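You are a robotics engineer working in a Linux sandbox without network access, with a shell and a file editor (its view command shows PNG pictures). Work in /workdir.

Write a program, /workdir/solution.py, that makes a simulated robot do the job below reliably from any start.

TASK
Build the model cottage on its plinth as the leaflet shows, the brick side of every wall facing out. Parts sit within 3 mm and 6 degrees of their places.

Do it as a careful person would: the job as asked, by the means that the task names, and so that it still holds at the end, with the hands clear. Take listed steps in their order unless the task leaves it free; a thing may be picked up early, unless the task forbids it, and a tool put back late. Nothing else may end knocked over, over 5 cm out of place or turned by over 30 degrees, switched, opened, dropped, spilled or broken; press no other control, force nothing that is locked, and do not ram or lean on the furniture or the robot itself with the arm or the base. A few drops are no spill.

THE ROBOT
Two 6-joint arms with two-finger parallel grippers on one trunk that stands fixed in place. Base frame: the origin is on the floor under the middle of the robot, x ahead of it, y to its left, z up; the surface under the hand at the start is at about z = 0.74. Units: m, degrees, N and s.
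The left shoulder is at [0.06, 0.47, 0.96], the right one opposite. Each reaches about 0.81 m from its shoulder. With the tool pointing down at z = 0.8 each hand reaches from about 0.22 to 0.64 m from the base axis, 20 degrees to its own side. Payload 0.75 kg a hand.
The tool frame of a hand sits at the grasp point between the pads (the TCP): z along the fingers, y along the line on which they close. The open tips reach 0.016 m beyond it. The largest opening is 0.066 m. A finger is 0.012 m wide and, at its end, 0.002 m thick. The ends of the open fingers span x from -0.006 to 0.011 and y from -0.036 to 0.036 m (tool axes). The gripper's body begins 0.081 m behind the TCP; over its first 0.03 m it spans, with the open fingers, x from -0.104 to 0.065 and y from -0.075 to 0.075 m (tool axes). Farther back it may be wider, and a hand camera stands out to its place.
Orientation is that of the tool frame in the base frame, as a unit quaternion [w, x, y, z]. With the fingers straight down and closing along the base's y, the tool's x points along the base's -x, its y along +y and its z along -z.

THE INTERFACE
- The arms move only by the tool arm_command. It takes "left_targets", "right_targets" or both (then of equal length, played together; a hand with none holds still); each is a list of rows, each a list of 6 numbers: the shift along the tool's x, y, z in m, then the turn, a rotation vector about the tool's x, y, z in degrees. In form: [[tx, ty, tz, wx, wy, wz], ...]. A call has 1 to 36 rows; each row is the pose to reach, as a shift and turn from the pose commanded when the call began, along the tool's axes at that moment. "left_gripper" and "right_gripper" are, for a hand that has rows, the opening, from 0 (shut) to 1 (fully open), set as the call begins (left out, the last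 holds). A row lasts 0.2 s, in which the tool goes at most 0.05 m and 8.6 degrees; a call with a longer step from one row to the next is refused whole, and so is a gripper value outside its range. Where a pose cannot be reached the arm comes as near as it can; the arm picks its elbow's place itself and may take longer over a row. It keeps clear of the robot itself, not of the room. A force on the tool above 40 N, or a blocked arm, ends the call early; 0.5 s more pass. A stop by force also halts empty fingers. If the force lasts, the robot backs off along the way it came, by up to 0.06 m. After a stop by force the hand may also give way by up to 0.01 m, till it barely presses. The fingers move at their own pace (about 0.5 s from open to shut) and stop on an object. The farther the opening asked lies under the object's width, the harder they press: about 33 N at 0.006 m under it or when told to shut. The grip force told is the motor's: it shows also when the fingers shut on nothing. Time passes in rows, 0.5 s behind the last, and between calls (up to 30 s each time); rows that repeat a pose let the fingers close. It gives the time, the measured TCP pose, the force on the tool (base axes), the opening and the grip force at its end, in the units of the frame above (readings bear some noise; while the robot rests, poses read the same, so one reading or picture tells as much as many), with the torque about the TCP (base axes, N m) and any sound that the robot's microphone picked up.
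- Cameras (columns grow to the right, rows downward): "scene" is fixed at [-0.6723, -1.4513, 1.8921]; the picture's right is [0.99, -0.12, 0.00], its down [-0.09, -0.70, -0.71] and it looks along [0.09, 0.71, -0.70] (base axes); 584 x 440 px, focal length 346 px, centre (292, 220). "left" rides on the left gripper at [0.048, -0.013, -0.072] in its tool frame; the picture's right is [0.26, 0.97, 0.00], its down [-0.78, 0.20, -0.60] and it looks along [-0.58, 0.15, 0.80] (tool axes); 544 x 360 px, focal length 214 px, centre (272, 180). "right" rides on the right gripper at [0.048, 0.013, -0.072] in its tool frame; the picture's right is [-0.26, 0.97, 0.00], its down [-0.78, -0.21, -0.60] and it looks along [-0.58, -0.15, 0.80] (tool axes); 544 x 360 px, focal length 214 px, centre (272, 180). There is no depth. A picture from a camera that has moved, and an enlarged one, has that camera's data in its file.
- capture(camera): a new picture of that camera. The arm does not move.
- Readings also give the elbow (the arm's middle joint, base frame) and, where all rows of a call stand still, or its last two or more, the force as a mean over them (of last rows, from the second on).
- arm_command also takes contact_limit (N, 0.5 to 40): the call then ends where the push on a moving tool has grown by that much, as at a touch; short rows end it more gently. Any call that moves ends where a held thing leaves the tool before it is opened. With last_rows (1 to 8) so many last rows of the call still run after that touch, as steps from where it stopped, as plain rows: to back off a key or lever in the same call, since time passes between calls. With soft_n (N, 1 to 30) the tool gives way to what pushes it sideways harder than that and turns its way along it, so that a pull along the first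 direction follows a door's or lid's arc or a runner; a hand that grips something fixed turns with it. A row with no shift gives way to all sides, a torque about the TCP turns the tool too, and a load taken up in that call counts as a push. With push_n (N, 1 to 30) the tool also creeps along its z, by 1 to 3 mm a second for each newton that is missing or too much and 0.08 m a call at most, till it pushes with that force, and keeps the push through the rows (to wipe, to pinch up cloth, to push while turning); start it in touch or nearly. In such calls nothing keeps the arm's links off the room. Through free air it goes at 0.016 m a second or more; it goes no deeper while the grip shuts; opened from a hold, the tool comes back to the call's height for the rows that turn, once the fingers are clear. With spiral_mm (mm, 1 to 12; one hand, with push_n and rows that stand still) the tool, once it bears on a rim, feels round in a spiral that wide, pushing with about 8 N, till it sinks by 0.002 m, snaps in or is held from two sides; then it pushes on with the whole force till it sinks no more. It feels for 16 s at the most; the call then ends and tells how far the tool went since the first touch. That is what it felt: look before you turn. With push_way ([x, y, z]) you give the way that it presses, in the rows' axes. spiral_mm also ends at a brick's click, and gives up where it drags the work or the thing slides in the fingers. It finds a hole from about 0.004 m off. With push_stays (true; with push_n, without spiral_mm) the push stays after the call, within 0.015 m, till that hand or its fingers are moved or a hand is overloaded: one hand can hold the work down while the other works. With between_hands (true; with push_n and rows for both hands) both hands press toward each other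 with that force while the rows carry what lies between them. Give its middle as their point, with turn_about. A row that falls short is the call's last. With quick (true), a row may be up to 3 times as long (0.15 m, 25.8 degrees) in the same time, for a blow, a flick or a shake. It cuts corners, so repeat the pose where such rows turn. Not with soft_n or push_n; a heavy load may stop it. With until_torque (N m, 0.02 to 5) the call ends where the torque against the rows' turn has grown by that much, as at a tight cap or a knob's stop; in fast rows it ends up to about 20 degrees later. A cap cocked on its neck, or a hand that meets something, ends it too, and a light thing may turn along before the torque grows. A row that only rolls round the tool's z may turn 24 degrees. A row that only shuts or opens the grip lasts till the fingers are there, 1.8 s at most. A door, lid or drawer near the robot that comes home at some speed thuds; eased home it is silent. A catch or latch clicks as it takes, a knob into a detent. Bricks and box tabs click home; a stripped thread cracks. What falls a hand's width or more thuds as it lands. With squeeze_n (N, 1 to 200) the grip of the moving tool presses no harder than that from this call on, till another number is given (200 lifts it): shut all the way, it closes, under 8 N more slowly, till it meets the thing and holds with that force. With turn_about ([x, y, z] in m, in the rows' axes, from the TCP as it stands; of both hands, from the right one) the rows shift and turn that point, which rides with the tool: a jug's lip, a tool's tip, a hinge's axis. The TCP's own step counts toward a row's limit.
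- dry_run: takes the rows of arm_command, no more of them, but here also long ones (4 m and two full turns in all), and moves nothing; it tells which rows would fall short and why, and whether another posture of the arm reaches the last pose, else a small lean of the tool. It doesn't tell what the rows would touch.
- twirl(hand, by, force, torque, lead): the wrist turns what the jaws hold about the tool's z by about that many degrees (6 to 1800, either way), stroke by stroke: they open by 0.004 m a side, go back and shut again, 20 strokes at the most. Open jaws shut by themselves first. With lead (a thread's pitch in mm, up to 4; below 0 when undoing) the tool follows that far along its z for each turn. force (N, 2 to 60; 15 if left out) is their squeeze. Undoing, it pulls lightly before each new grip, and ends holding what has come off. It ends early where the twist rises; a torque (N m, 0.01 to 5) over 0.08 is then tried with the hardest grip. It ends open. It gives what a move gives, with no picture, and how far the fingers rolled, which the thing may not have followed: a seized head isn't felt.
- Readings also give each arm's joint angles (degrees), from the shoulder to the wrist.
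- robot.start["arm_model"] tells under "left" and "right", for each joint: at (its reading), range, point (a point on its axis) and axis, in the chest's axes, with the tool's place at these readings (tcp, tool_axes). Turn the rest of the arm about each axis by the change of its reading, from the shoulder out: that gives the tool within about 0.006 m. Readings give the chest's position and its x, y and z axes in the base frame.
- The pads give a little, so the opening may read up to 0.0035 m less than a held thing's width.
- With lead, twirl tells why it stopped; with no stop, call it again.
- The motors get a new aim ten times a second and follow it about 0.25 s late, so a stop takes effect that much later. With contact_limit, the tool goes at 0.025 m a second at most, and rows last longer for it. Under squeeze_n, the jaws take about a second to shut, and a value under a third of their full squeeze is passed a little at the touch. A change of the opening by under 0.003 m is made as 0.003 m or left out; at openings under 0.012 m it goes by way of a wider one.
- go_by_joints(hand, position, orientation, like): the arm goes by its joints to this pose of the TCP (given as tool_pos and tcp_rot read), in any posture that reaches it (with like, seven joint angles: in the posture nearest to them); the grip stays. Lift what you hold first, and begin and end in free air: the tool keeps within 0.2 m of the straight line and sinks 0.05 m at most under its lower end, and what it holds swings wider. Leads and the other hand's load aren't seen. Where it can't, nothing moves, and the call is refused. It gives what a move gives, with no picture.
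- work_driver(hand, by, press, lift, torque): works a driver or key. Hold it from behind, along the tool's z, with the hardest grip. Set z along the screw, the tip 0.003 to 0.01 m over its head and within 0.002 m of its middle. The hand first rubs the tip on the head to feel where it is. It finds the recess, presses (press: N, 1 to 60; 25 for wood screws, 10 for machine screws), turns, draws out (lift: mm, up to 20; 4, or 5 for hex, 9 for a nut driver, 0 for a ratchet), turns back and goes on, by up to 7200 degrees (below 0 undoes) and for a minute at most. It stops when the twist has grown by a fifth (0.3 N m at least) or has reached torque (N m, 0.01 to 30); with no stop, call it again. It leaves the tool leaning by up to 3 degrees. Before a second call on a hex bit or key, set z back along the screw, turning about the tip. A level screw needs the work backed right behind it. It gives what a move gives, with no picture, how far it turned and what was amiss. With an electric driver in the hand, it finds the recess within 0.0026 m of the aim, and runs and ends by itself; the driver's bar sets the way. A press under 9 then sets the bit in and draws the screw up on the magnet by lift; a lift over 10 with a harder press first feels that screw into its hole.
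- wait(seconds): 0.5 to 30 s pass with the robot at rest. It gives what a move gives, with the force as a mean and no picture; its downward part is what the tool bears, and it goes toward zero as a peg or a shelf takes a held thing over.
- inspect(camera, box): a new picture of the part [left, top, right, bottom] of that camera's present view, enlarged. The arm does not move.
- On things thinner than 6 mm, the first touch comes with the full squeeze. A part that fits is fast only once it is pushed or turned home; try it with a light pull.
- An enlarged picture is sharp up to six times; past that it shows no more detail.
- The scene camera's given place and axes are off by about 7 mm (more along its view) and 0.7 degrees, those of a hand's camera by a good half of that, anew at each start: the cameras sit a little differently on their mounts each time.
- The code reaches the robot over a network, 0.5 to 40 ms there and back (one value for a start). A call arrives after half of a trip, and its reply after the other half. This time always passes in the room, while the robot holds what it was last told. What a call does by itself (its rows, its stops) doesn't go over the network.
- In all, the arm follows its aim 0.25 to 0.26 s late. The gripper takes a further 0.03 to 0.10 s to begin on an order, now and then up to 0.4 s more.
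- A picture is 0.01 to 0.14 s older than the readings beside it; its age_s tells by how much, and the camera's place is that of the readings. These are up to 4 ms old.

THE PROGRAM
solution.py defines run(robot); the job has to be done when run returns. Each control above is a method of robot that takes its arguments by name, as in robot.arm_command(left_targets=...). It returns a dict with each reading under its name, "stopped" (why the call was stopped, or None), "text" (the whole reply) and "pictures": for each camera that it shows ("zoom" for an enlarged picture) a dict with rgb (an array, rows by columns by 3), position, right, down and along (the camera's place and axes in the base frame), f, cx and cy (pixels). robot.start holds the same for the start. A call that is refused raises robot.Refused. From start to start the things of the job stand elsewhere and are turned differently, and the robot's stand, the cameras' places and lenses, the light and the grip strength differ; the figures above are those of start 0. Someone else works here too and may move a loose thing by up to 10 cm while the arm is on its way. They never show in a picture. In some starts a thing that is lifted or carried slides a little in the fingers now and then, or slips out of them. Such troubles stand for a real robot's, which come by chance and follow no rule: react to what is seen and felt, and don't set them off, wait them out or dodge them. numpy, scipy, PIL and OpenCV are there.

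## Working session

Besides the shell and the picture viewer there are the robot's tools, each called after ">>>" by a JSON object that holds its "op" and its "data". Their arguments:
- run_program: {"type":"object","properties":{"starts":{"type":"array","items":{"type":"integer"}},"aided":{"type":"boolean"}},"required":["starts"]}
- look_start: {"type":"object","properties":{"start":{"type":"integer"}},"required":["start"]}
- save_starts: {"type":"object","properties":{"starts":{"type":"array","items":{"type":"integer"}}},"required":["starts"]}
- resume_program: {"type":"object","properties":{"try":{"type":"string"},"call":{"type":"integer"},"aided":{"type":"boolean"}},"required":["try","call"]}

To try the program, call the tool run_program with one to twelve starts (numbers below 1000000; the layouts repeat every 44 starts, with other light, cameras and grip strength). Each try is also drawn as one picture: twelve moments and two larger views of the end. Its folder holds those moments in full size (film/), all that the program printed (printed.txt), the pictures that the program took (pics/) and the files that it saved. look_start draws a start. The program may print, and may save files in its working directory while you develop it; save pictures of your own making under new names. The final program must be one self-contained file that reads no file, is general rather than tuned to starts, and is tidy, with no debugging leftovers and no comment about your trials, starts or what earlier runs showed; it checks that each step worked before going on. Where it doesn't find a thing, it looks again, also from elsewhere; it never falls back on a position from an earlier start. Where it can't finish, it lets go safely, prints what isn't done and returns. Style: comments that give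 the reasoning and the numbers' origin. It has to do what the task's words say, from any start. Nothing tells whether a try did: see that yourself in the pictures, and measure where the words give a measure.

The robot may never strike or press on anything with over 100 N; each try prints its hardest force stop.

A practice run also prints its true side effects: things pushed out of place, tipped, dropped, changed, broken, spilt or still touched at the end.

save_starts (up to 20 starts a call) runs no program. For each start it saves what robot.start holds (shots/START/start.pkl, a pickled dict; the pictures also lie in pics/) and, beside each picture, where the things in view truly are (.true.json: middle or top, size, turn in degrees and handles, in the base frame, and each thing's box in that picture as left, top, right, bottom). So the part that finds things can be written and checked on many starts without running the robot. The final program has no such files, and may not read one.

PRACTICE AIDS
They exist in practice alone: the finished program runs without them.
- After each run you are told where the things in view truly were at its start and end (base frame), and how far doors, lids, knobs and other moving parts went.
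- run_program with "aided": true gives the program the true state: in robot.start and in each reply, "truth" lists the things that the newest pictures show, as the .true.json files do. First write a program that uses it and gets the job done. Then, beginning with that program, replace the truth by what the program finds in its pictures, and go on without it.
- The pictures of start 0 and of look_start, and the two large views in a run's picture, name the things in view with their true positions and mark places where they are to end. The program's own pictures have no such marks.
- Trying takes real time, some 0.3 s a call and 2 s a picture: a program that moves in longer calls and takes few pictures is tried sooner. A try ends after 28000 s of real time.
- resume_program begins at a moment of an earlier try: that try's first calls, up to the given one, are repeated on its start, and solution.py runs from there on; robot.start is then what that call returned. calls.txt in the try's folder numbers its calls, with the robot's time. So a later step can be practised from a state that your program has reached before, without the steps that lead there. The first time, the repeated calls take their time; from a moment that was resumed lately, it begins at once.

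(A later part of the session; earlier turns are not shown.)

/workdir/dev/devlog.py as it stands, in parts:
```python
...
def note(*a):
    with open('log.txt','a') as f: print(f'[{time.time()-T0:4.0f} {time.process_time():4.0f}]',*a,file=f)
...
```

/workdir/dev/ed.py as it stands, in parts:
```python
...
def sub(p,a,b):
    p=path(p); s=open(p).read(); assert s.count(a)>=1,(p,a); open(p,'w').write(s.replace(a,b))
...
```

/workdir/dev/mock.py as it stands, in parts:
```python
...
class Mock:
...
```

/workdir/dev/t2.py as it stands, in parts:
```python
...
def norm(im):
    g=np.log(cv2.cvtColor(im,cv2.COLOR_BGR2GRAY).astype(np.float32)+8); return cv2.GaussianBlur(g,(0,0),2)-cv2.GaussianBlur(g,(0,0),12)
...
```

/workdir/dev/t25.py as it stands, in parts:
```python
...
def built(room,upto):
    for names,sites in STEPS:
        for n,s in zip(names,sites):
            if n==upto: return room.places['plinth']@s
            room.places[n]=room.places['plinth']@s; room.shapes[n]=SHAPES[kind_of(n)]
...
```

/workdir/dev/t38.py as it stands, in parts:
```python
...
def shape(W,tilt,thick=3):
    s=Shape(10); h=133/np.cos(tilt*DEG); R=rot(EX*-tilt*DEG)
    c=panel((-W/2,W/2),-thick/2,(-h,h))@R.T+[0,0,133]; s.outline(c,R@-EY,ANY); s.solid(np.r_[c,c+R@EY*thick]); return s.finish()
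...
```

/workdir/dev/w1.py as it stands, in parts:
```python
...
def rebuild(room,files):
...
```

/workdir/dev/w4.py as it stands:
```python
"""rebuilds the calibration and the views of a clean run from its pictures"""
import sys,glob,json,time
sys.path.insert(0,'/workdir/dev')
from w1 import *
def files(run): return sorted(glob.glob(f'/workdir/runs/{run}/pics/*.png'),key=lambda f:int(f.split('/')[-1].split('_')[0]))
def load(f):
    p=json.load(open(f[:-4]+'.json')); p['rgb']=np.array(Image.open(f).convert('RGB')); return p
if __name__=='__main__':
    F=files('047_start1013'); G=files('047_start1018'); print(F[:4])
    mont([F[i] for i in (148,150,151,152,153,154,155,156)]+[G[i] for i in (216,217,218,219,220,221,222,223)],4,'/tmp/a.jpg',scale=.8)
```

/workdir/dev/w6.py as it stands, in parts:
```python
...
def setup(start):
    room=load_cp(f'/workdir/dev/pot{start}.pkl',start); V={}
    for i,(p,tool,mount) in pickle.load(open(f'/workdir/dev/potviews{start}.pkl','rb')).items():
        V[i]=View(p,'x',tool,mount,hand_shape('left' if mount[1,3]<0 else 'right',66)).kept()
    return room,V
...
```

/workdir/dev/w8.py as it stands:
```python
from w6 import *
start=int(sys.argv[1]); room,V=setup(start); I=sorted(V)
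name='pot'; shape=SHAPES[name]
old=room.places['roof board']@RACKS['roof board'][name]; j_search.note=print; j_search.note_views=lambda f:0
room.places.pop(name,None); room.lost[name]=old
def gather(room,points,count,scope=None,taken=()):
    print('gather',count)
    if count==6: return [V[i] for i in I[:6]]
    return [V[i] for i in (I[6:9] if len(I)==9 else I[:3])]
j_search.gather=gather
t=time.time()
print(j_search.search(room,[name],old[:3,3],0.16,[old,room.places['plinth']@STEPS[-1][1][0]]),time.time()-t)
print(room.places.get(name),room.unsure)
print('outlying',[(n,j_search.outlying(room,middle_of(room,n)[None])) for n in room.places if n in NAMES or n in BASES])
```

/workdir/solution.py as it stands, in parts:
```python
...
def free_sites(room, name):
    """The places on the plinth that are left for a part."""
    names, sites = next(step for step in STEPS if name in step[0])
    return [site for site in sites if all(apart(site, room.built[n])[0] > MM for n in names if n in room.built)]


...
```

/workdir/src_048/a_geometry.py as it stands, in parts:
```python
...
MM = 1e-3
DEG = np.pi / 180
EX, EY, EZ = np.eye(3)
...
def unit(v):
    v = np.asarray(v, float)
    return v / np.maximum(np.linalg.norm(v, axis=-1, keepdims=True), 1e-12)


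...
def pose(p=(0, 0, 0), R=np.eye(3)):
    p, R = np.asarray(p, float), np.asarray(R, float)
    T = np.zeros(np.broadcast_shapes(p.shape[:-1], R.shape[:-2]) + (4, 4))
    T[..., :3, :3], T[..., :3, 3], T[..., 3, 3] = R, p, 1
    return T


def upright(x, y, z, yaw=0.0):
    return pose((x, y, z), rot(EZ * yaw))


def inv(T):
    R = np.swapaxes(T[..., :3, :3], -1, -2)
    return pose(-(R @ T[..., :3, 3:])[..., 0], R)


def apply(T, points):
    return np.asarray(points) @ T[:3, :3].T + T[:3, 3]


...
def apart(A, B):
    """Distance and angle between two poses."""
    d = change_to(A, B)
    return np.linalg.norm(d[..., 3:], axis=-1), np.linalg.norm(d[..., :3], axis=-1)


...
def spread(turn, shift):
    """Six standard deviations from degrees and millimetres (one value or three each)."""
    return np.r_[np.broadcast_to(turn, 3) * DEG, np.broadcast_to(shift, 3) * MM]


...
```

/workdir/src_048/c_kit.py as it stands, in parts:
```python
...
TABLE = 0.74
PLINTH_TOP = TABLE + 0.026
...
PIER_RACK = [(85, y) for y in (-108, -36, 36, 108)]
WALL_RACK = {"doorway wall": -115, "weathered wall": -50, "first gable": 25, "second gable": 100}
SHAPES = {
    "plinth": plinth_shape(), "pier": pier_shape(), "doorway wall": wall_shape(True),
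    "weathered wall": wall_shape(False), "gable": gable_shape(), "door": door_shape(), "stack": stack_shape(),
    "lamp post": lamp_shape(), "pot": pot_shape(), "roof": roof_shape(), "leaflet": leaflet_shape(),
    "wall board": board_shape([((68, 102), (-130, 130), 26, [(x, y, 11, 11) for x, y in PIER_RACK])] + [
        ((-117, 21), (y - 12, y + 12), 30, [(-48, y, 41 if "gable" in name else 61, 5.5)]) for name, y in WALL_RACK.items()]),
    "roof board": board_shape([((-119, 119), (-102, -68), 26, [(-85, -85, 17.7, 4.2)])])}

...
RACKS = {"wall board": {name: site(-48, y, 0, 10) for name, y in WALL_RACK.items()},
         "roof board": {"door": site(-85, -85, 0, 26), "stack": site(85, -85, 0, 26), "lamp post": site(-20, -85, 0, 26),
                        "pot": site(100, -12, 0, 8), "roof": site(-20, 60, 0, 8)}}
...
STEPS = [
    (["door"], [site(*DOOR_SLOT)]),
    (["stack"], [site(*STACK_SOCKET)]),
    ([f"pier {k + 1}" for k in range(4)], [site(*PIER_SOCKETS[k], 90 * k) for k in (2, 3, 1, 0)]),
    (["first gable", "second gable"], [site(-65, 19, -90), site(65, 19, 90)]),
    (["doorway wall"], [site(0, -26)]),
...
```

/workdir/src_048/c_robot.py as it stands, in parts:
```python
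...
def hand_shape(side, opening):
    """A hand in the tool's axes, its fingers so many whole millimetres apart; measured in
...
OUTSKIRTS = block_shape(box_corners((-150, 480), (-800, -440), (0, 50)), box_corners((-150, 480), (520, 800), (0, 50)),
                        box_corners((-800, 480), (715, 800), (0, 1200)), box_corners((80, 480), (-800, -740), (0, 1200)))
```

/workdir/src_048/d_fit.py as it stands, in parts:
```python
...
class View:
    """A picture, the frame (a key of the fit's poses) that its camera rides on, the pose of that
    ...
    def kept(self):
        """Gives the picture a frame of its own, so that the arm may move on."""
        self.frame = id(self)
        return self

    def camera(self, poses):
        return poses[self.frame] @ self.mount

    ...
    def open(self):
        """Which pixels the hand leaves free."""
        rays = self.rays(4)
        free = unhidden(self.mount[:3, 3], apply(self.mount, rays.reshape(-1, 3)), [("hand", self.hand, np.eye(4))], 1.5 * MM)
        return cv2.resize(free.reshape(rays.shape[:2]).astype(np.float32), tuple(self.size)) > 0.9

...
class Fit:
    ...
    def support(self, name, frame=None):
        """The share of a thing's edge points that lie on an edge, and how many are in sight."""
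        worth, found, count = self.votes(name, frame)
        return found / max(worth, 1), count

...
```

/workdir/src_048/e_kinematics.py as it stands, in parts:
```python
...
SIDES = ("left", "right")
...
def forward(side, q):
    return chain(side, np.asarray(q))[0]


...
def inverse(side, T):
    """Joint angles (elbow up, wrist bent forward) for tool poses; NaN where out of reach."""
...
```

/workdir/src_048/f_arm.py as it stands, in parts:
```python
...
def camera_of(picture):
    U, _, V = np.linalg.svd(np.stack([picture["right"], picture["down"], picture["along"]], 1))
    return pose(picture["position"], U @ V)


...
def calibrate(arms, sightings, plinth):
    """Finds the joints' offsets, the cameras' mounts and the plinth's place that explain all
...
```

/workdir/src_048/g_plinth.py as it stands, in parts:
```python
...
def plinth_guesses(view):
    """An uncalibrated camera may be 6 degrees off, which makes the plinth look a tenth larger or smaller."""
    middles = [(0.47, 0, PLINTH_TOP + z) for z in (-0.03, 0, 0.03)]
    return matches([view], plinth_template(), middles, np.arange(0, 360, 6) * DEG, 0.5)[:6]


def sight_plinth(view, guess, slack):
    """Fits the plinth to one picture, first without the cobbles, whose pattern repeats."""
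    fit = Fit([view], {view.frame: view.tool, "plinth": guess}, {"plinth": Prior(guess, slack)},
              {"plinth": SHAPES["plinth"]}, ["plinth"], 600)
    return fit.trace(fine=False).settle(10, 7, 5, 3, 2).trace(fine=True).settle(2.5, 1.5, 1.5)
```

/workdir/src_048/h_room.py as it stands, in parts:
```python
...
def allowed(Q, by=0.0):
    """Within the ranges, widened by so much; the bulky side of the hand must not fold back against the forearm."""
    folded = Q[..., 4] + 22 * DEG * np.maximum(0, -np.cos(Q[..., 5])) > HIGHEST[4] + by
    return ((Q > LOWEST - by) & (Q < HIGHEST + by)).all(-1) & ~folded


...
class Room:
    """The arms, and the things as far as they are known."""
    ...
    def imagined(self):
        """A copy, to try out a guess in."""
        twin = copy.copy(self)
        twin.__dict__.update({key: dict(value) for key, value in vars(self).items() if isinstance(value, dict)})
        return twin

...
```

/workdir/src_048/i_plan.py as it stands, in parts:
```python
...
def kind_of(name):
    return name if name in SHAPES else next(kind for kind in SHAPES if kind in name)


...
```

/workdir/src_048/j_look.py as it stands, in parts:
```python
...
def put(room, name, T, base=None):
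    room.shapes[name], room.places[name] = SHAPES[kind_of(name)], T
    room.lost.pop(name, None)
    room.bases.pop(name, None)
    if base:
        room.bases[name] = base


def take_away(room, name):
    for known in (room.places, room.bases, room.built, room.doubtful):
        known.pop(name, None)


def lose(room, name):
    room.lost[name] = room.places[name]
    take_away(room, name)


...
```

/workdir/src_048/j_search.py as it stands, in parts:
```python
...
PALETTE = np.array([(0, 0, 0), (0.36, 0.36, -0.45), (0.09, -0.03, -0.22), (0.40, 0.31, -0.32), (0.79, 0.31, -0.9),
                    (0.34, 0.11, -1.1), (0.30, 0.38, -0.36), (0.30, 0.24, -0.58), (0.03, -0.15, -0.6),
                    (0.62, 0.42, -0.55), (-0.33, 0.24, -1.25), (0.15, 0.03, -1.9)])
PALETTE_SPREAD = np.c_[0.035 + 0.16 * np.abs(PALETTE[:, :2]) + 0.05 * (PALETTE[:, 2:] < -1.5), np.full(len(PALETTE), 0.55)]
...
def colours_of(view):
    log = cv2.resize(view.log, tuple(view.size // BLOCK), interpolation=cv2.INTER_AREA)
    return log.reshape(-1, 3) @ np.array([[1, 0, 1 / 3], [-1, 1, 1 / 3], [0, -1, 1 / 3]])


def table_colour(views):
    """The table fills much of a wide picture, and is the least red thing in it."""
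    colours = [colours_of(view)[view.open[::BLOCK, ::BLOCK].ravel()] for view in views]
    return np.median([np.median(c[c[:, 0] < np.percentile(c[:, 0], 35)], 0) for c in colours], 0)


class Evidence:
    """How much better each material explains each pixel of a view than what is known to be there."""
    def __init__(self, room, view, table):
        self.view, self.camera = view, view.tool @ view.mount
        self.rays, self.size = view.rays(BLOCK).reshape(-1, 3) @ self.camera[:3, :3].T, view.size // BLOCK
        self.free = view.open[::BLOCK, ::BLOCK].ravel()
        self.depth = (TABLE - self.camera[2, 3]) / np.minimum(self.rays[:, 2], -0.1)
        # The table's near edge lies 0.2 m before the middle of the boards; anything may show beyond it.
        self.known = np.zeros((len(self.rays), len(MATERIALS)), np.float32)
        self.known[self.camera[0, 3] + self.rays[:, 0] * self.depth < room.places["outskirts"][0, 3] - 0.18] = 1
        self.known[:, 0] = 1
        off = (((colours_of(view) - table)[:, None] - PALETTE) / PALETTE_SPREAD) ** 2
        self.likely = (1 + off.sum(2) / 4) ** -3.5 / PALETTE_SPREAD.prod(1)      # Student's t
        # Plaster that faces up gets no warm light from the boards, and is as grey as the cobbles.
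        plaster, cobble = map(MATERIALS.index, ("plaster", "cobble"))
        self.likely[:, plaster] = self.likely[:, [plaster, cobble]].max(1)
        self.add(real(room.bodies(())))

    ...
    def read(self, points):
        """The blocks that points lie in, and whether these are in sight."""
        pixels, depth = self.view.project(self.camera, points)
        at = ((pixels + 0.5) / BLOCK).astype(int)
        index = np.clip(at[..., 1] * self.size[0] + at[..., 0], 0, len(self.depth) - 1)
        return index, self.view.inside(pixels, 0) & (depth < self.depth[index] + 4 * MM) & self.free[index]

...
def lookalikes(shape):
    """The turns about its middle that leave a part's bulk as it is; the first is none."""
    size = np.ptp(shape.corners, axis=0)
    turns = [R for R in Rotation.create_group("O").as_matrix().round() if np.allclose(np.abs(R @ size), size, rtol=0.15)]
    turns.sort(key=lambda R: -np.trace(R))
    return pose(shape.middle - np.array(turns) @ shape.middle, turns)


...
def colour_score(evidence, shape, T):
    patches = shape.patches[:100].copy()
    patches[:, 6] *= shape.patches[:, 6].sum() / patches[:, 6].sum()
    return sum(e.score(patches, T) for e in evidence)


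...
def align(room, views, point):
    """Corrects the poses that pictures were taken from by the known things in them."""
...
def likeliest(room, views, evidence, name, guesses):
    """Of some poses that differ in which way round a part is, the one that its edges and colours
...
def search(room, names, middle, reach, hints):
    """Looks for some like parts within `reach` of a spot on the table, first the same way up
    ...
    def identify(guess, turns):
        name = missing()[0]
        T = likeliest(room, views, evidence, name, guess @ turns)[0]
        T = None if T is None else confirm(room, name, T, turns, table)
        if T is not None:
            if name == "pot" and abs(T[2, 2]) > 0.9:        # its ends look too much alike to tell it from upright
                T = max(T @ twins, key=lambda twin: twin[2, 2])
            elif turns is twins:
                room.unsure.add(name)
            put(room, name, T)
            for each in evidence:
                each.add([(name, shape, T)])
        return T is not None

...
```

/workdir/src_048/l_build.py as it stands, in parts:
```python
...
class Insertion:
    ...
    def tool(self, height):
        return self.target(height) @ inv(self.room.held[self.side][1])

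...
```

```bash
cd /workdir; cat > dev/w9.py <<'E'
from w4 import *
import j_search
run='049_start1015'; start=1015; P=np.array([.44,.015,-90]); boards={'wall board':(.41,.285,-90),'roof board':(.416,-.258,-88)}
F=files(run); robot=Mock(start%44); robot.start=dict(robot.start); room=Room(robot)
for f,side in ((F[1],'left'),(F[2],'right')):
    p=load(f); arm=room.arms[side]; arm.f=p['f']
plinth=upright(*P[:2],PLINTH_TOP,P[2]*DEG); sightings=[]
for k,f in enumerate(F[3:19]):
    p=load(f); best=None
    for side in (['left'] if k<7 else SIDES if k<10 else ['right']):
        arm=room.arms[side]; q=inverse(side,camera_of(p)@inv(arm.told_mount))
        if not np.isfinite(q).all() or not allowed(q,12*DEG): continue
        v=View(p,side,forward(side,q+arm.offsets),arm.mount,hand_shape(side,66))
        fits=[sight_plinth(v,plinth,spread(3,15))]
        if fits[0].support('plinth')[0]<.62: fits+=[sight_plinth(v,g,spread(5,25)) for g in plinth_guesses(v)]
        fit=max(fits,key=lambda f:f.support('plinth')[0]); s=fit.support('plinth')[0]
        if s>.58 and (best is None or side==('left' if k<8 else 'right')): best=(side,q,inv(v.tool@v.mount)@fit.poses['plinth'],fit.cov)
    if best: sightings.append(best); plinth,mis=calibrate(room.arms,sightings,plinth)
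print([s[0][0] for s in sightings],mis.round(1),plinth[:3,3],flush=True)
put(room,'plinth',plinth); shift=plinth[:2,3]-P[:2]
for b,(x,y,a) in boards.items(): put(room,b,upright(x+shift[0],y+shift[1],TABLE,a*DEG))
room.shapes['outskirts']=OUTSKIRTS; room.places['outskirts']=pose(np.mean([room.places[b][:3,3] for b in RACKS],0))
put(room,'leaflet',room.places['outskirts']@upright(.198,0,0,-90*DEG))
for b in RACKS:
    for n,T in RACKS[b].items(): put(room,n,room.places[b]@T,b)
for names,sites in STEPS:
    if 'first gable' in names: break
    for n,s in zip(names,sites): put(room,n,plinth@s,'plinth'); room.built[n]=s
out={}
for f in F:
    i=int(f.split('/')[-1][:3])
    if 374<=i<=401:
        v=rebuild(room,[f])
        if v: out[i]=(load(f),v[0].tool,v[0].mount)
print(sorted(out))
d={k:v for k,v in room.__dict__.items() if k not in('robot','arms','shapes')}
pickle.dump(((d,{s:{k:v for k,v in a.__dict__.items() if k!='robot'} for s,a in room.arms.items()},list(room.shapes))),open(f'/workdir/dev/pot{start}.pkl','wb'))
pickle.dump(out,open(f'/workdir/dev/potviews{start}.pkl','wb'))
E
cat > dev/w10.py <<'E'
from w6 import *
room,V=setup(1015); I=sorted(V); name='first gable'; shape=SHAPES[kind_of(name)]
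old=room.places[name]; print(old[:3,3]); lose(room,name); j_search.note=print; j_search.note_views=lambda f:0
views=align(room,[V[i] for i in I[:6]],old[:3,3]); table=table_colour(views); tw=lookalikes(shape); up=tw[tw[:,2,2]>.9]; print(len(tw),len(up))
for vs in (views,[V[i] for i in I[6:9]],[V[i] for i in I[6:]]):
    ev=[Evidence(room,v,table) for v in vs]; print('colour own/reversed',colour_score(ev,shape,old@up))
    for turns in (up,up[:1],up[1:]):
        T,lead=likeliest(room,vs,ev,name,old@turns); print('   ->',None if T is None else round(apart(T,old)[1]/DEG),round(lead,3),flush=True)
E
cd dev; time python w9.py; time timeout 200 python w10.py; sed -n 158,172p ../src/c_kit.py; grep -n -A14 "^def add_slab" ../src/c_kit.py
```

```text
['l', 'l', 'l', 'l', 'l', 'l', 'l', 'l', 'r', 'r', 'r', 'r', 'r', 'r', 'r', 'r'] [2.6 0.9 1.6 1.9 1.9 1.  0.7 3.9 1.9 1.4 0.9 2.1 1.6 1.8 0.8 1.1] [0.44 0.02 0.77]
374_zoom.png left 0.59
376_zoom.png left 0.62
378_zoom.png left 0.58
380_zoom.png left 0.53
384_zoom.png right 0.58
386_zoom.png right 0.57
389_zoom.png left 0.54
391_zoom.png left 0.55
393_zoom.png left 0.6
395_zoom.png left 0.58
398_zoom.png left 0.59
401_zoom.png right 0.58
[374, 376, 378, 380, 384, 386, 389, 391, 393, 395, 398, 401]
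[0.43 0.34 0.75]
8 2
colour own/reversed [-27.   -48.18]
  likeliest first gable [0.43 0.33 0.75] 822 ['0.71/20', '0.69/10']
   -> 1 0.089
  likeliest first gable [0.43 0.34 0.75] 822 ['0.71/26']
   -> 1 0.835
  likeliest first gable [0.43 0.33 0.75] 696 ['0.69/7']
   -> 179 1344452283.936
colour own/reversed [ 2.75 16.08]
  likeliest first gable [0.43 0.34 0.75] 234 ['0.75/18', '0.74/13']
   -> 179 0.034
  likeliest first gable [0.43 0.35 0.75] 215 ['0.74/8']
   -> 6 0.792
  likeliest first gable [0.43 0.33 0.75] 233 ['0.75/25']
   -> 179 0.932
colour own/reversed [-43.23  -5.55]
  likeliest first gable [0.43 0.33 0.75] 570 ['0.68/24', '0.69/10']
   -> 179 0.063
  likeliest first gable [0.43 0.34 0.75] 693 ['0.69/-11']
   -> None 0
  likeliest first gable [0.43 0.33 0.75] 569 ['0.69/30']
   -> 179 0.872
    s.patch(panel((-eaves, eaves), 3, (72, apex)), EY, "mortar", lambda p: abs(p[0]) < half(p[2]))
    add_bricks(s, 32.5, (0, 8), [add_window(s, 0)])
    add_bricks(s, half, (8, 13), [])
    return s.finish()


def door_shape():
    s = Shape(3)
    s.box((-16, 16), (-2.5, 2.5), (-10, 58), "green")
    for x, z in itertools.product(((-9.8, -2), (2, 9.8)), ((5, 22), (28, 49.5))):
        s.outline(panel(x, -2.8, z), -EY, BRIGHTER, fine=True)
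    s.outline(circle(10.5, 25, -3.5, 1.4, 6)[:, [0, 2, 1]], -EY, WARMER, fine=True)
    return s.finish()


116:def add_slab(s, outline, field, plastered):
117-    """A wall's outline (x, z), the ends of its brickwork, and the plaster on its back."""
118-    s.creases([(x, 3, z) for x, z in outline], (0, -6, 0), material="mortar")
119-    for sign in (-1, 1):
120-        s.edge((sign * (field - JOINT), -3.3, 0), (sign * (field - JOINT), -3.3, 72), -EY, side=-sign * EX, tone=BRICKIER)
121-    back = panel((-field, field), 3.2, (plastered, 72))
122-    s.outline(back, EY, BRIGHTER, skip=(0,) * (plastered == 0) + (2,) * (len(outline) != 9))
123-    s.patch(back, EY, "plaster")
124-
125-
126-def wall_shape(doorway):
127-    s = Shape(5)
128-    x = 58.5
129-    if doorway:
130-        for u, z in (((-x, -36.2), (0, 72)), ((-7.8, x), (0, 72)), ((-37, -7), (54, 72))):
real	0m19.903s
user	0m22.131s
sys	0m0.361s

real	0m31.109s
user	0m47.160s
sys	0m0.453s
```

```bash
cd /workdir; cat > dev/e1.py <<'E'
from ed import *
f='/workdir/src/j_search.py'
sub(f,'''        off = (((colours_of(view) - table)[:, None] - PALETTE) / PALETTE_SPREAD) ** 2
''','''        self.colours = colours_of(view) - table
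        off = ((self.colours[:, None] - PALETTE) / PALETTE_SPREAD) ** 2
''')
E
cd dev; python e1.py; cat ed.py | head -20; grep -n -A6 "^def grid" ../src/a_geometry.py; grep -n "COURSE" ../src/c_kit.py | head -2; grep -n -A14 "^PARTS" ../src/c_kit.py
cat > w11.py <<'E'
from w6 import *
def steps(e,T):
    eye=apply(inv(T),e.camera[:3,3]); front=eye[1]<0
    P=np.array([[(x,np.sign(eye[1])*3.3,z) for z in np.arange(4.5,72,9)] for x in range(-30,31,3)])*MM
    index,seen=e.read(apply(T,P)); both=seen[:,1:]&seen[:,:-1]
    d=np.linalg.norm(np.diff(e.colours[index],axis=1),axis=2)[both]
    return ('F' if front else 'b',round(abs(unit(eye-.04*EZ)[1]),2),len(d),round(float(np.median(d)),3) if len(d) else None)
start=int(sys.argv[1]); room,V=setup(start); I=sorted(V); views=[V[i] for i in I]; table=table_colour(views)
for name in ('first gable','second gable','weathered wall','doorway wall'):
    T=room.places[name]; r=room.imagined(); take_away(r,name)
    out=[steps(Evidence(r,v,table),T) for v in views]
    print(start,name,[(a,float(b),c,d) for a,b,c,d in out if b>.2 and c>15])
E
for s in 1015 1013 1018; do python w11.py $s & done; wait
```

```text
def path(p): return '/workdir/src/'+(p if '.' in p else p+'.py')
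def sub(p,a,b):
    p=path(p); s=open(p).read(); assert s.count(a)>=1,(p,a); open(p,'w').write(s.replace(a,b))
def cut(p,a,b,new):
    p=path(p); s=open(p).read(); i=s.index(a); j=s.index(b,i) if b else len(s); open(p,'w').write(s[:i]+new+s[j:])
174:def grid(x, y, z, pitch):
175-    """Points that fill a rectangle, at one or more heights."""
176-    steps = [np.arange(low, high + 1e-9, pitch) for low, high in (x, y)]
177-    return np.stack(np.meshgrid(*steps, z), -1).reshape(-1, 3)
14:COURSE, BRICK, JOINT, RELIEF = 9, 21, 0.7, 0.7     # half a joint; how far bricks stand proud
47:    s.patch(panel(x, y, (0, rows * COURSE)) @ turn.T, turn @ -EY, "brick")
Traceback (most recent call last):
  File "/workdir/dev/e1.py", line 3, in <module>
    sub(f,'''        off = (((colours_of(view) - table)[:, None] - PALETTE) / PALETTE_SPREAD) ** 2
    ~~~^^^^^^^^^^^^^^^^^^^^^^^^^^^^^^^^^^^^^^^^^^^^^^^^^^^^^^^^^^^^^^^^^^^^^^^^^^^^^^^^^^^^^^^^^^^
    ''','''        self.colours = colours_of(view) - table
    ^^^^^^^^^^^^^^^^^^^^^^^^^^^^^^^^^^^^^^^^^^^^^^^^^^^^^^
            off = ((self.colours[:, None] - PALETTE) / PALETTE_SPREAD) ** 2
            ^^^^^^^^^^^^^^^^^^^^^^^^^^^^^^^^^^^^^^^^^^^^^^^^^^^^^^^^^^^^^^^
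    ''')
    ^^^^
  File "/workdir/dev/ed.py", line 3, in sub
    p=path(p); s=open(p).read(); assert s.count(a)>=1,(p,a); open(p,'w').write(s.replace(a,b))
                 ~~~~^^^
FileNotFoundError: [Errno 2] No such file or directory: '/workdir/src//workdir/src/j_search.py'
Traceback (most recent call last):
  File "/workdir/dev/w11.py", line 11, in <module>
    out=[steps(Evidence(r,v,table),T) for v in views]
         ~~~~~^^^^^^^^^^^^^^^^^^^^^^^
  File "/workdir/dev/w11.py", line 6, in steps
    d=np.linalg.norm(np.diff(e.colours[index],axis=1),axis=2)[both]
                             ^^^^^^^^^
AttributeError: 'Evidence' object has no attribute 'colours'
Traceback (most recent call last):
  File "/workdir/dev/w11.py", line 11, in <module>
    out=[steps(Evidence(r,v,table),T) for v in views]
         ~~~~~^^^^^^^^^^^^^^^^^^^^^^^
  File "/workdir/dev/w11.py", line 6, in steps
    d=np.linalg.norm(np.diff(e.colours[index],axis=1),axis=2)[both]
                             ^^^^^^^^^
AttributeError: 'Evidence' object has no attribute 'colours'
Traceback (most recent call last):
  File "/workdir/dev/w11.py", line 11, in <module>
    out=[steps(Evidence(r,v,table),T) for v in views]
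         ~~~~~^^^^^^^^^^^^^^^^^^^^^^^
  File "/workdir/dev/w11.py", line 6, in steps
    d=np.linalg.norm(np.diff(e.colours[index],axis=1),axis=2)[both]
                             ^^^^^^^^^
AttributeError: 'Evidence' object has no attribute 'colours'
```

```bash
cd /workdir/dev; sed -i "s#/workdir/src/j_search.py#j_search#" e1.py; python e1.py; for s in 1015 1013 1018; do python w11.py $s & done; wait; grep -n -A16 "PARTS = " ../src/c_kit.py; grep -n -A4 "^def kind_of" ../src/c_kit.py
```

```text
1013 first gable []
1013 second gable [('F', 0.85, 145, 0.387)]
1013 weathered wall []
1013 doorway wall [('F', 0.34, 42, 0.331)]
1018 first gable [('F', 0.71, 140, 0.363)]
1018 second gable [('F', 0.71, 51, 0.333), ('F', 0.76, 100, 0.388), ('F', 0.45, 33, 0.243)]
1018 weathered wall []
1018 doorway wall [('F', 0.41, 84, 0.247), ('F', 0.58, 84, 0.429)]
1015 first gable [('b', 0.28, 105, 0.236), ('F', 0.26, 105, 0.222), ('F', 0.65, 105, 0.313), ('F', 0.27, 105, 0.292), ('F', 0.56, 105, 0.475), ('b', 0.31, 105, 0.392)]
1015 second gable [('F', 0.28, 95, 0.362), ('F', 0.45, 105, 0.391), ('F', 0.74, 53, 0.871), ('F', 0.44, 105, 0.404), ('F', 0.26, 104, 0.36), ('F', 0.26, 105, 0.394), ('F', 0.69, 60, 0.392)]
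1015 weathered wall [('b', 0.22, 105, 0.155), ('b', 0.5, 101, 0.088), ('F', 0.53, 105, 0.3), ('b', 0.24, 105, 0.052), ('b', 0.23, 105, 0.248), ('F', 0.37, 105, 0.398), ('b', 0.49, 105, 0.092), ('b', 0.21, 105, 0.19)]
1015 doorway wall [('b', 0.41, 42, 0.336), ('F', 0.39, 105, 0.417), ('b', 0.32, 105, 0.627), ('b', 0.42, 95, 0.547), ('b', 0.35, 105, 0.473), ('b', 0.61, 105, 0.505), ('b', 0.34, 105, 0.465)]
```

```bash
cd /workdir/dev; python - <<'E'
s=open('w9.py').read()
a=s.index("run='049"); b=s.index('F=files(run)')
s=s[:a]+'''D={1017:((.421,.064,-90),(.41,.335,-90),(.436,-.212,-92)),1019:((.406,.007,-84),(.415,.288,-91),(.393,-.258,-92)),1021:((.417,.102,-91),(.41,.385,-90),(.404,-.159,-93)),
1037:((.426,.049,-92),(.41,.335,-90),(.435,-.211,-93)),1040:((.396,.008,-93),(.41,.285,-90),(.4,-.251,-90)),1044:((.429,.06,-92),(.413,.332,-92),(.392,-.21,-95)),1049:((.531,-.093,-90),(.51,.185,-90),(.493,-.362,-90)),1015:((.44,.015,-90),(.41,.285,-90),(.416,-.258,-88))}
start=int(sys.argv[1]); run=f'049_start{start}'; P=np.array(D[start][0]); boards={'wall board':D[start][1],'roof board':D[start][2]}
'''+s[b:s.index('for names,sites in STEPS')]+'''
def steps(e,T):
    eye=apply(inv(T),e.camera[:3,3]); front=eye[1]<0
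    P=np.array([[(x,np.sign(eye[1])*3.3,z) for z in np.arange(4.5,72,9)] for x in range(-24,25,3)])*MM
    index,seen=e.read(apply(T,P)); both=seen[:,1:]&seen[:,:-1]
    d=np.linalg.norm(np.diff(e.colours[index],axis=1),axis=2)[both]
    return ('F' if front else 'b',round(abs(unit(eye-.04*EZ)[1]),2),len(d),round(float(np.median(d)),2) if len(d) else None)
views=[]
for f in F[19:52]:
    v=rebuild(room,[f])
    if v: views.append(v[0].kept())
pickle.dump([(v.tool,v.mount) for v in views],open(f'/tmp/v{start}.pkl','wb'))
table=table_colour(views)
for name in ('first gable','second gable','weathered wall'):
    T=room.places[name]; r=room.imagined(); take_away(r,name)
    out=[steps(Evidence(r,v,table),T) for v in views]
    print('RES',start,name,' '.join(f'{a}{b}/{d}' for a,b,c,d in sorted(out,key=lambda o:o[:2]) if b>.35 and c>20))
'''
open('w12.py','w').write(s)
E
nproc; for s in 1015 1017 1019 1021 1037 1040 1044 1049; do (OMP_NUM_THREADS=1 OPENBLAS_NUM_THREADS=1 timeout 170 python w12.py $s 2>&1 | grep "RES\|Error" > /tmp/r$s.txt) & done; wait; cat /tmp/r10??.txt; grep -n -A14 "^PARTS\|^SHAPES" ../src/c_kit.py | head -50
```

```text
2
277:SHAPES = {
278-    "plinth": plinth_shape(), "pier": pier_shape(), "doorway wall": wall_shape(True),
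279-    "weathered wall": wall_shape(False), "gable": gable_shape(), "door": door_shape(), "stack": stack_shape(),
280-    "lamp post": lamp_shape(), "pot": pot_shape(), "roof": roof_shape(), "leaflet": leaflet_shape(),
281-    "wall board": board_shape([((68, 102), (-130, 130), 26, [(x, y, 11, 11) for x, y in PIER_RACK])] + [
282-        ((-117, 21), (y - 12, y + 12), 30, [(-48, y, 41 if "gable" in name else 61, 5.5)]) for name, y in WALL_RACK.items()]),
283-    "roof board": board_shape([((-119, 119), (-102, -68), 26, [(-85, -85, 17.7, 4.2)])])}
284-
285-
286-def site(x, y, yaw=0, z=0):
287-    return upright(x * MM, y * MM, z * MM, yaw * DEG)
288-
289-
290-# Where the parts are kept on the two boards. The piers may be anywhere round the wall board.
291-RACKS = {"wall board": {name: site(-48, y, 0, 10) for name, y in WALL_RACK.items()},
```

```bash
cd /workdir/dev; sed -i 's/F\[19:52\]/F[19:40]/' w12.py; for s in 1037 1049; do (OMP_NUM_THREADS=1 OPENBLAS_NUM_THREADS=1 timeout 100 python w12.py $s 2>&1 | grep "RES\|Error" > /tmp/r$s.txt) & done; wait; cat /tmp/r1037.txt /tmp/r1049.txt; grep -n -B1 -A16 "^class Part" ../src/i_plan.py; grep -n -A14 "^PARTS" ../src/*.py; grep -n -A3 "^def kind_of\|^def apart" ../src/*.py
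```

```text
RES 1037 first gable F0.47/0.63
RES 1037 second gable F0.36/0.4 F0.37/0.44 F0.38/0.31
RES 1037 weathered wall b0.46/0.09
RES 1049 first gable F0.51/0.53 F0.63/0.52 F0.66/0.63 F0.79/0.62
RES 1049 second gable F0.38/0.43 F0.65/0.65 F0.72/0.48
RES 1049 weathered wall F0.54/0.1 F0.7/0.27 b0.42/0.21
13-
14:class Part:
15-    """A kind of part. width: between the pads; entry: how far it slides into its place; turns: how
16-    many ways round it fits; contacts: where the pads may hold it, with the cost of each place."""
17-
18-    def __init__(self, kind, width, entry, turns, closings, contacts, step=15):
19-        self.shape, self.width, self.entry = SHAPES[kind], width * MM, entry * MM
20-        self.turns = pose(R=about(2, np.arange(turns) * 2 * np.pi / turns))
21-        self.closings, self.contacts, self.step = closings, contacts, step
22-
23-    @functools.cached_property
24-    def grasps(self):
25-        """Poses of the tool in the part's axes, every `step` degrees round each contact, and their costs."""
26-        rows = np.array(list(itertools.product(range(len(self.contacts)), self.closings, np.arange(0, 360, self.step))))
27-        contact = np.array(self.contacts, float)[rows[:, 0].astype(int)]
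28-        R = about(2, rows[:, 1] * DEG) @ about(1, rows[:, 2] * DEG)
29-        G = pose(contact[:, :3] * MM - R @ PAD, R)
30-        body = solids_of([(None, self.shape, np.eye(4))])
../src/i_plan.py:41:PARTS = {
../src/i_plan.py-42-    "pier": Part("pier", 23.3, 15, 1, SQUARE, [(0, 0, z, cost) for z, cost in ((65, 0.6), (61, 0), (48, 0.1), (30, 0.3), (10, 0.5))], 9),
../src/i_plan.py-43-    "doorway wall": Part("doorway wall", 6.5, 72, 1, FLAT, WALL_CONTACTS, 7.5),
../src/i_plan.py-44-    "weathered wall": Part("weathered wall", 6.5, 72, 1, FLAT, WALL_CONTACTS, 7.5),
../src/i_plan.py-45-    "gable": Part("gable", 6.5, 72, 1, FLAT, [(0, 0, 104, 0), (-18, 0, 90, 0.1), (18, 0, 90, 0.1), (-34, 0, 78, 0.3),
../src/i_plan.py-46-                                              (34, 0, 78, 0.3), (-24, 0, 14, 0.5), (24, 0, 14, 0.5)]),
../src/i_plan.py-47-    "door": Part("door", 5.3, 10, 1, FLAT, [(0, 0, 47, 0), (0, 0, 2, 1)], 7.5),
../src/i_plan.py-48-    "stack": Part("stack", 21.5, 16, 4, SQUARE, [(0, 0, z, cost) for z, cost in ((141, 0), (115, 0), (80, 0.2), (30, 0.5))]),
../src/i_plan.py-49-    "lamp post": Part("lamp post", 14.5, 15, 12, ROUND, [(0, 0, 66, 0), (0, 0, 6, 1)]),
../src/i_plan.py-50-    "pot": Part("pot", 17.5, 10, 12, ROUND, [(0, 0, 13, 0)]),
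../src/i_plan.py-51-    "roof": Part("roof", 10, 42, 1, FLAT, [(x, 0, 67.5, abs(x) / 40) for x in (-8, -25, -45, -70, 70)])}
../src/i_plan.py-52-
../src/i_plan.py-53-# Where a thin part that lies flat can be pinched by its edges: x, z, the way that the fingers close (degrees
../src/i_plan.py-54-# from x) and the width between them. The other walls have no parallel edges within the hand's opening.
../src/i_plan.py-55-PINCHES = {"door": [(0, z, 0, 32) for z in (2, 24, 47)],
../src/a_geometry.py:85:def apart(A, B):
../src/a_geometry.py-86-    """Distance and angle between two poses."""
../src/a_geometry.py-87-    d = change_to(A, B)
../src/a_geometry.py-88-    return np.linalg.norm(d[..., 3:], axis=-1), np.linalg.norm(d[..., :3], axis=-1)
--
../src/i_plan.py:59:def kind_of(name):
../src/i_plan.py-60-    return name if name in SHAPES else next(kind for kind in SHAPES if kind in name)
../src/i_plan.py-61-
../src/i_plan.py-62-
```

```bash
cd /workdir; cp src_048/j_search.py src/j_search.py; cd dev; cat > e1.py <<'E'
from ed import *
sub('j_search','''            if name == "pot" and abs(T[2, 2]) > 0.9:        # its ends look too much alike to tell it from upright
                T = max(T @ twins, key=lambda twin: twin[2, 2])
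            elif turns is twins:
''','''            slots = [hint for hint in hints if np.linalg.norm((apply(hint, shape.middle) - apply(T, shape.middle))[:2]) < 0.012]
            if name == "pot" and abs(T[2, 2]) > 0.9:        # its ends look too much alike to tell it from upright
                T = max(T @ twins, key=lambda twin: twin[2, 2])
            elif slots and T[2, 2] > 0.9 and "pier" not in name:
                # Shaded plaster may pass for brick, but what slips back into a slot has no room to turn round.
                T = min(T @ twins, key=lambda twin: apart(twin, slots[0])[1])
            elif turns is twins:
''')
E
python e1.py; cat > w13.py <<'E'
from w6 import *
room,V=setup(1015); I=sorted(V); name='first gable'; old=room.places[name]; lose(room,name); j_search.note=print; j_search.note_views=lambda f:0
close=iter([I[6:9],I[9:12]]*5)
j_search.gather=lambda room,points,count,scope=None,taken=():[V[i] for i in (I[:6] if count==6 else next(close))]
racks=[room.places[b]@T for b in RACKS for n,T in RACKS[b].items() if kind_of(n)=='gable']
print(j_search.search(room,[name],old[:3,3],0.16,racks+[room.places['plinth']@T for T in free_sites(room,name)]))
d,a=apart(room.places[name],old); print('off the truth: %.1f mm %.0f deg'%(d/MM,a/DEG),room.unsure)
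E
(OMP_NUM_THREADS=1 timeout 80 python w13.py > /tmp/a.txt 2>&1 & OMP_NUM_THREADS=1 timeout 80 python w8.py 1013 > /tmp/b.txt 2>&1; wait); cat /tmp/a.txt; head -9 /tmp/b.txt; cd ..; python dev/make.py; grep -c "DEV\|note(" solution.py; python -c "import solution;print('ok')"; diff dev/sol_clean_048.py solution.py
```

```text
  likeliest first gable [0.43 0.34 0.75] 822 ['0.71/27', '0.68/9']
  likeliest first gable [0.43 0.34 0.75] 230 ['0.75/18', '0.74/17']
  likeliest first gable [0.43 0.33 0.75] 569 ['0.68/27', '0.69/6']
True
off the truth: 4.0 mm 1 deg set()
gather 6
  likeliest pot [ 0.39 -0.35  0.75] 441 ['0.64/19', '0.64/19', '0.64/18', '0.64/18']
gather 3
  likeliest pot [ 0.4  -0.35  0.75] 217 ['0.67/13', '0.66/13', '0.66/13', '0.66/12']
True 14.002983570098877
[[-0.85  0.52 -0.02  0.4 ]
 [-0.52 -0.85  0.01 -0.35]
 [-0.01  0.02  1.    0.75]
 [ 0.    0.    0.    1.  ]] set()
0
ok
2223a2224
>             slots = [hint for hint in hints if np.linalg.norm((apply(hint, shape.middle) - apply(T, shape.middle))[:2]) < 0.012]
2225a2227,2229
>             elif slots and T[2, 2] > 0.9 and "pier" not in name:
>                 # Shaded plaster may pass for brick, but what slips back into a slot has no room to turn round.
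>                 T = min(T @ twins, key=lambda twin: apart(twin, slots[0])[1])
```

```bash
cd /workdir; cp solution.py dev/sol_clean_050.py; cp -r src src_050
```

```text
(no output)
```

>>> {"op": "run_program", "data": {"starts": [1059,1025,1036,1042]}}

```text
start 1059: the program ran to its end; ended at 1723 s after 572 calls; force stops 0; side effects: none; picture: runs/050_start1059/film.png
truly, at the start (base frame, m): cottage plinth middle [0.44, 0.015, 0.753], turned -90.0 degrees; corner pier middle [0.302, 0.2, 0.794], turned -90.0 degrees; corner pier middle [0.366, 0.143, 0.783], turned -14.0 degrees; corner pier middle [0.428, 0.138, 0.772], turned 4.0 degrees; corner pier middle [0.618, 0.281, 0.752], turned -172.0 degrees; doorway wall middle [0.295, 0.333, 0.786], turned -90.0 degrees; weathered wall middle [0.36, 0.333, 0.786], turned -90.0 degrees; gable wall middle [0.435, 0.333, 0.81], turned -90.0 degrees; gable wall middle [0.51, 0.333, 0.81], turned -90.0 degrees; model door middle [0.328, -0.177, 0.79], turned -88.0 degrees; chimney stack middle [0.335, -0.347, 0.839], turned -88.0 degrees; model lamp post middle [0.33, -0.242, 0.799], turned -88.0 degrees; slate roof middle [0.475, -0.236, 0.784], turned -88.0 degrees; chimney pot middle [0.408, -0.359, 0.76], turned -88.0 degrees; wall parts board middle [0.41, 0.285, 0.755], turned -90.0 degrees; roof parts board middle [0.416, -0.258, 0.753], turned -88.0 degrees
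truly, at the end (base frame, m): cottage plinth middle [0.44, 0.015, 0.753], turned -90.0 degrees; corner pier middle [0.503, 0.08, 0.795], turned -179.0 degrees; corner pier middle [0.413, 0.08, 0.794], turned -90.0 degrees; corner pier middle [0.413, -0.05, 0.794], turned 0.0 degrees; corner pier middle [0.503, -0.05, 0.794], turned 90.0 degrees; doorway wall middle [0.413, 0.015, 0.802], turned -90.0 degrees; weathered wall middle [0.504, 0.016, 0.802], turned 90.0 degrees; gable wall middle [0.457, 0.08, 0.826], turned -179.0 degrees; gable wall middle [0.457, -0.05, 0.826], turned 0.0 degrees; chimney stack middle [0.458, -0.014, 0.84], turned -90.0 degrees; model lamp post middle [0.372, -0.073, 0.799], turned -90.0 degrees; slate roof middle [0.457, 0.018, 0.866], turned -90.0 degrees; chimney pot middle [0.458, -0.012, 0.931], turned -90.0 degrees; folded t-shirt middle [0.42, -0.563, 0.771], turned -89.0 degrees; folded t-shirt middle [0.428, -0.558, 0.75], turned -91.0 degrees; wall parts board middle [0.408, 0.285, 0.755], turned -90.0 degrees
The cottage is built.

start 1025: the program ran to its end; ended at 1308 s after 477 calls; force stops 0; side effects: none; picture: runs/050_start1025/film.png
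truly, at the start (base frame, m): cottage plinth middle [0.405, 0.081, 0.753], turned -93.0 degrees; corner pier middle [0.302, 0.25, 0.794], turned -90.0 degrees; corner pier middle [0.374, 0.25, 0.794], turned -90.0 degrees; corner pier middle [0.446, 0.25, 0.794], turned -90.0 degrees; corner pier middle [0.574, 0.22, 0.783], turned 52.0 degrees; doorway wall middle [0.295, 0.383, 0.786], turned -90.0 degrees; weathered wall middle [0.36, 0.383, 0.786], turned -90.0 degrees; gable wall middle [0.435, 0.383, 0.81], turned -90.0 degrees; gable wall middle [0.51, 0.383, 0.81], turned -90.0 degrees; model door middle [0.34, -0.117, 0.79], turned -97.0 degrees; chimney stack middle [0.319, -0.285, 0.839], turned -97.0 degrees; model lamp post middle [0.332, -0.181, 0.799], turned -97.0 degrees; slate roof middle [0.476, -0.199, 0.784], turned -97.0 degrees; chimney pot middle [0.389, -0.309, 0.76], turned -97.0 degrees; wall parts board middle [0.41, 0.335, 0.755], turned -90.0 degrees; roof parts board middle [0.414, -0.212, 0.753], turned -97.0 degrees
truly, at the end (base frame, m): cottage plinth middle [0.405, 0.081, 0.753], turned -93.0 degrees; corner pier middle [0.471, 0.143, 0.794], turned 177.0 degrees; corner pier middle [0.381, 0.147, 0.794], turned -93.0 degrees; corner pier middle [0.375, 0.018, 0.794], turned -3.0 degrees; doorway wall middle [0.378, 0.083, 0.802], turned -93.0 degrees; weathered wall middle [0.468, 0.077, 0.802], turned 87.0 degrees; gable wall middle [0.426, 0.145, 0.826], turned 177.0 degrees; gable wall middle [0.42, 0.015, 0.826], turned -3.0 degrees; model door middle [0.387, 0.104, 0.79], turned -93.0 degrees; chimney stack middle [0.422, 0.05, 0.84], turned -93.0 degrees; model lamp post middle [0.334, -0.003, 0.799], turned -93.0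 degrees; slate roof middle [0.423, 0.081, 0.866], turned -93.0 degrees; chimney pot middle [0.423, 0.05, 0.931], turned -92.0 degrees; folded t-shirt middle [0.42, -0.513, 0.771], turned -89.0 degrees; folded t-shirt middle [0.428, -0.508, 0.75], turned -91.0 degrees; wall parts board middle [0.41, 0.335, 0.755], turned -90.0 degrees
The cottage is built.

start 1036: the program ran to its end; ended at 1695 s after 541 calls; force stops 0; side effects: none; picture: runs/050_start1036/film.png
truly, at the start (base frame, m): cottage plinth middle [0.399, 0.027, 0.753], turned -87.0 degrees; corner pier middle [0.302, 0.2, 0.794], turned -90.0 degrees; corner pier middle [0.374, 0.2, 0.794], turned -90.0 degrees; corner pier middle [0.446, 0.2, 0.794], turned -90.0 degrees; corner pier middle [0.629, 0.269, 0.752], turned -99.0 degrees; doorway wall middle [0.295, 0.333, 0.786], turned -90.0 degrees; weathered wall middle [0.36, 0.333, 0.786], turned -90.0 degrees; gable wall middle [0.435, 0.333, 0.81], turned -90.0 degrees; gable wall middle [0.51, 0.333, 0.81], turned -90.0 degrees; model door middle [0.307, -0.17, 0.79], turned -91.0 degrees; chimney stack middle [0.304, -0.34, 0.839], turned -91.0 degrees; model lamp post middle [0.306, -0.235, 0.799], turned -91.0 degrees; slate roof middle [0.451, -0.237, 0.784], turned -91.0 degrees; chimney pot middle [0.377, -0.356, 0.76], turned -91.0 degrees; wall parts board middle [0.41, 0.285, 0.755], turned -90.0 degrees; roof parts board middle [0.391, -0.256, 0.753], turned -91.0 degrees
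truly, at the end (base frame, m): cottage plinth middle [0.399, 0.027, 0.753], turned -87.0 degrees; corner pier middle [0.376, -0.04, 0.794], turned 3.0 degrees; corner pier middle [0.368, 0.09, 0.794], turned -87.0 degrees; corner pier middle [0.466, -0.034, 0.794], turned 93.0 degrees; doorway wall middle [0.372, 0.026, 0.802], turned -87.0 degrees; weathered wall middle [0.462, 0.03, 0.802], turned 93.0 degrees; gable wall middle [0.414, 0.094, 0.826], turned -177.0 degrees; gable wall middle [0.421, -0.037, 0.826], turned 2.0 degrees; model door middle [0.379, 0.048, 0.79], turned -87.0 degrees; chimney stack middle [0.419, -0.002, 0.84], turned -86.0 degrees; model lamp post middle [0.336, -0.065, 0.799], turned -87.0 degrees; slate roof middle [0.417, 0.029, 0.866], turned -87.0 degrees; chimney pot middle [0.419, -0.002, 0.931], turned -86.0 degrees; folded t-shirt middle [0.42, -0.563, 0.771], turned -89.0 degrees; folded t-shirt middle [0.429, -0.558, 0.75], turned -91.0 degrees; wall parts board middle [0.41, 0.285, 0.755], turned -90.0 degrees
Trouble: the plinth is not found by the left camera.
The cottage is built.

start 1042: the program ran to its end; ended at 1352 s after 535 calls; force stops 0; side effects: none; picture: runs/050_start1042/film.png
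truly, at the start (base frame, m): cottage plinth middle [0.428, 0.009, 0.753], turned -82.0 degrees; corner pier middle [0.301, 0.205, 0.794], turned -90.0 degrees; corner pier middle [0.373, 0.205, 0.794], turned -90.0 degrees; corner pier middle [0.445, 0.204, 0.794], turned -90.0 degrees; corner pier middle [0.576, 0.199, 0.783], turned 176.0 degrees; doorway wall middle [0.294, 0.338, 0.786], turned -90.0 degrees; weathered wall middle [0.359, 0.338, 0.786], turned -90.0 degrees; gable wall middle [0.434, 0.337, 0.81], turned -90.0 degrees; gable wall middle [0.509, 0.337, 0.81], turned -90.0 degrees; model door middle [0.332, -0.168, 0.79], turned -93.0 degrees; chimney stack middle [0.324, -0.337, 0.839], turned -93.0 degrees; model lamp post middle [0.329, -0.232, 0.799], turned -93.0 degrees; slate roof middle [0.474, -0.239, 0.784], turned -93.0 degrees; chimney pot middle [0.396, -0.356, 0.76], turned -93.0 degrees; roof parts board middle [0.413, -0.256, 0.753], turned -93.0 degrees; wall parts board middle [0.409, 0.289, 0.755], turned -90.0 degrees
truly, at the end (base frame, m): cottage plinth middle [0.428, 0.009, 0.753], turned -82.0 degrees; corner pier middle [0.482, 0.082, 0.794], turned -173.0 degrees; corner pier middle [0.41, -0.06, 0.794], turned 8.0 degrees; corner pier middle [0.393, 0.07, 0.794], turned -81.0 degrees; corner pier middle [0.499, -0.047, 0.794], turned 98.0 degrees; doorway wall middle [0.402, 0.004, 0.802], turned -82.0 degrees; weathered wall middle [0.49, 0.017, 0.802], turned 98.0 degrees; gable wall middle [0.438, 0.076, 0.826], turned -172.0 degrees; gable wall middle [0.455, -0.053, 0.826], turned 7.0 degrees; model door middle [0.407, 0.028, 0.79], turned -81.0 degrees; chimney stack middle [0.45, -0.019, 0.84], turned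 -82.0 degrees; model lamp post middle [0.372, -0.088, 0.799], turned -82.0 degrees; slate roof middle [0.446, 0.01, 0.866], turned -82.0 degrees; chimney pot middle [0.45, -0.019, 0.931], turned -83.0 degrees; folded t-shirt middle [0.42, -0.563, 0.771], turned -89.0 degrees; folded t-shirt middle [0.428, -0.558, 0.75], turned -91.0 degrees
The cottage is built.
```

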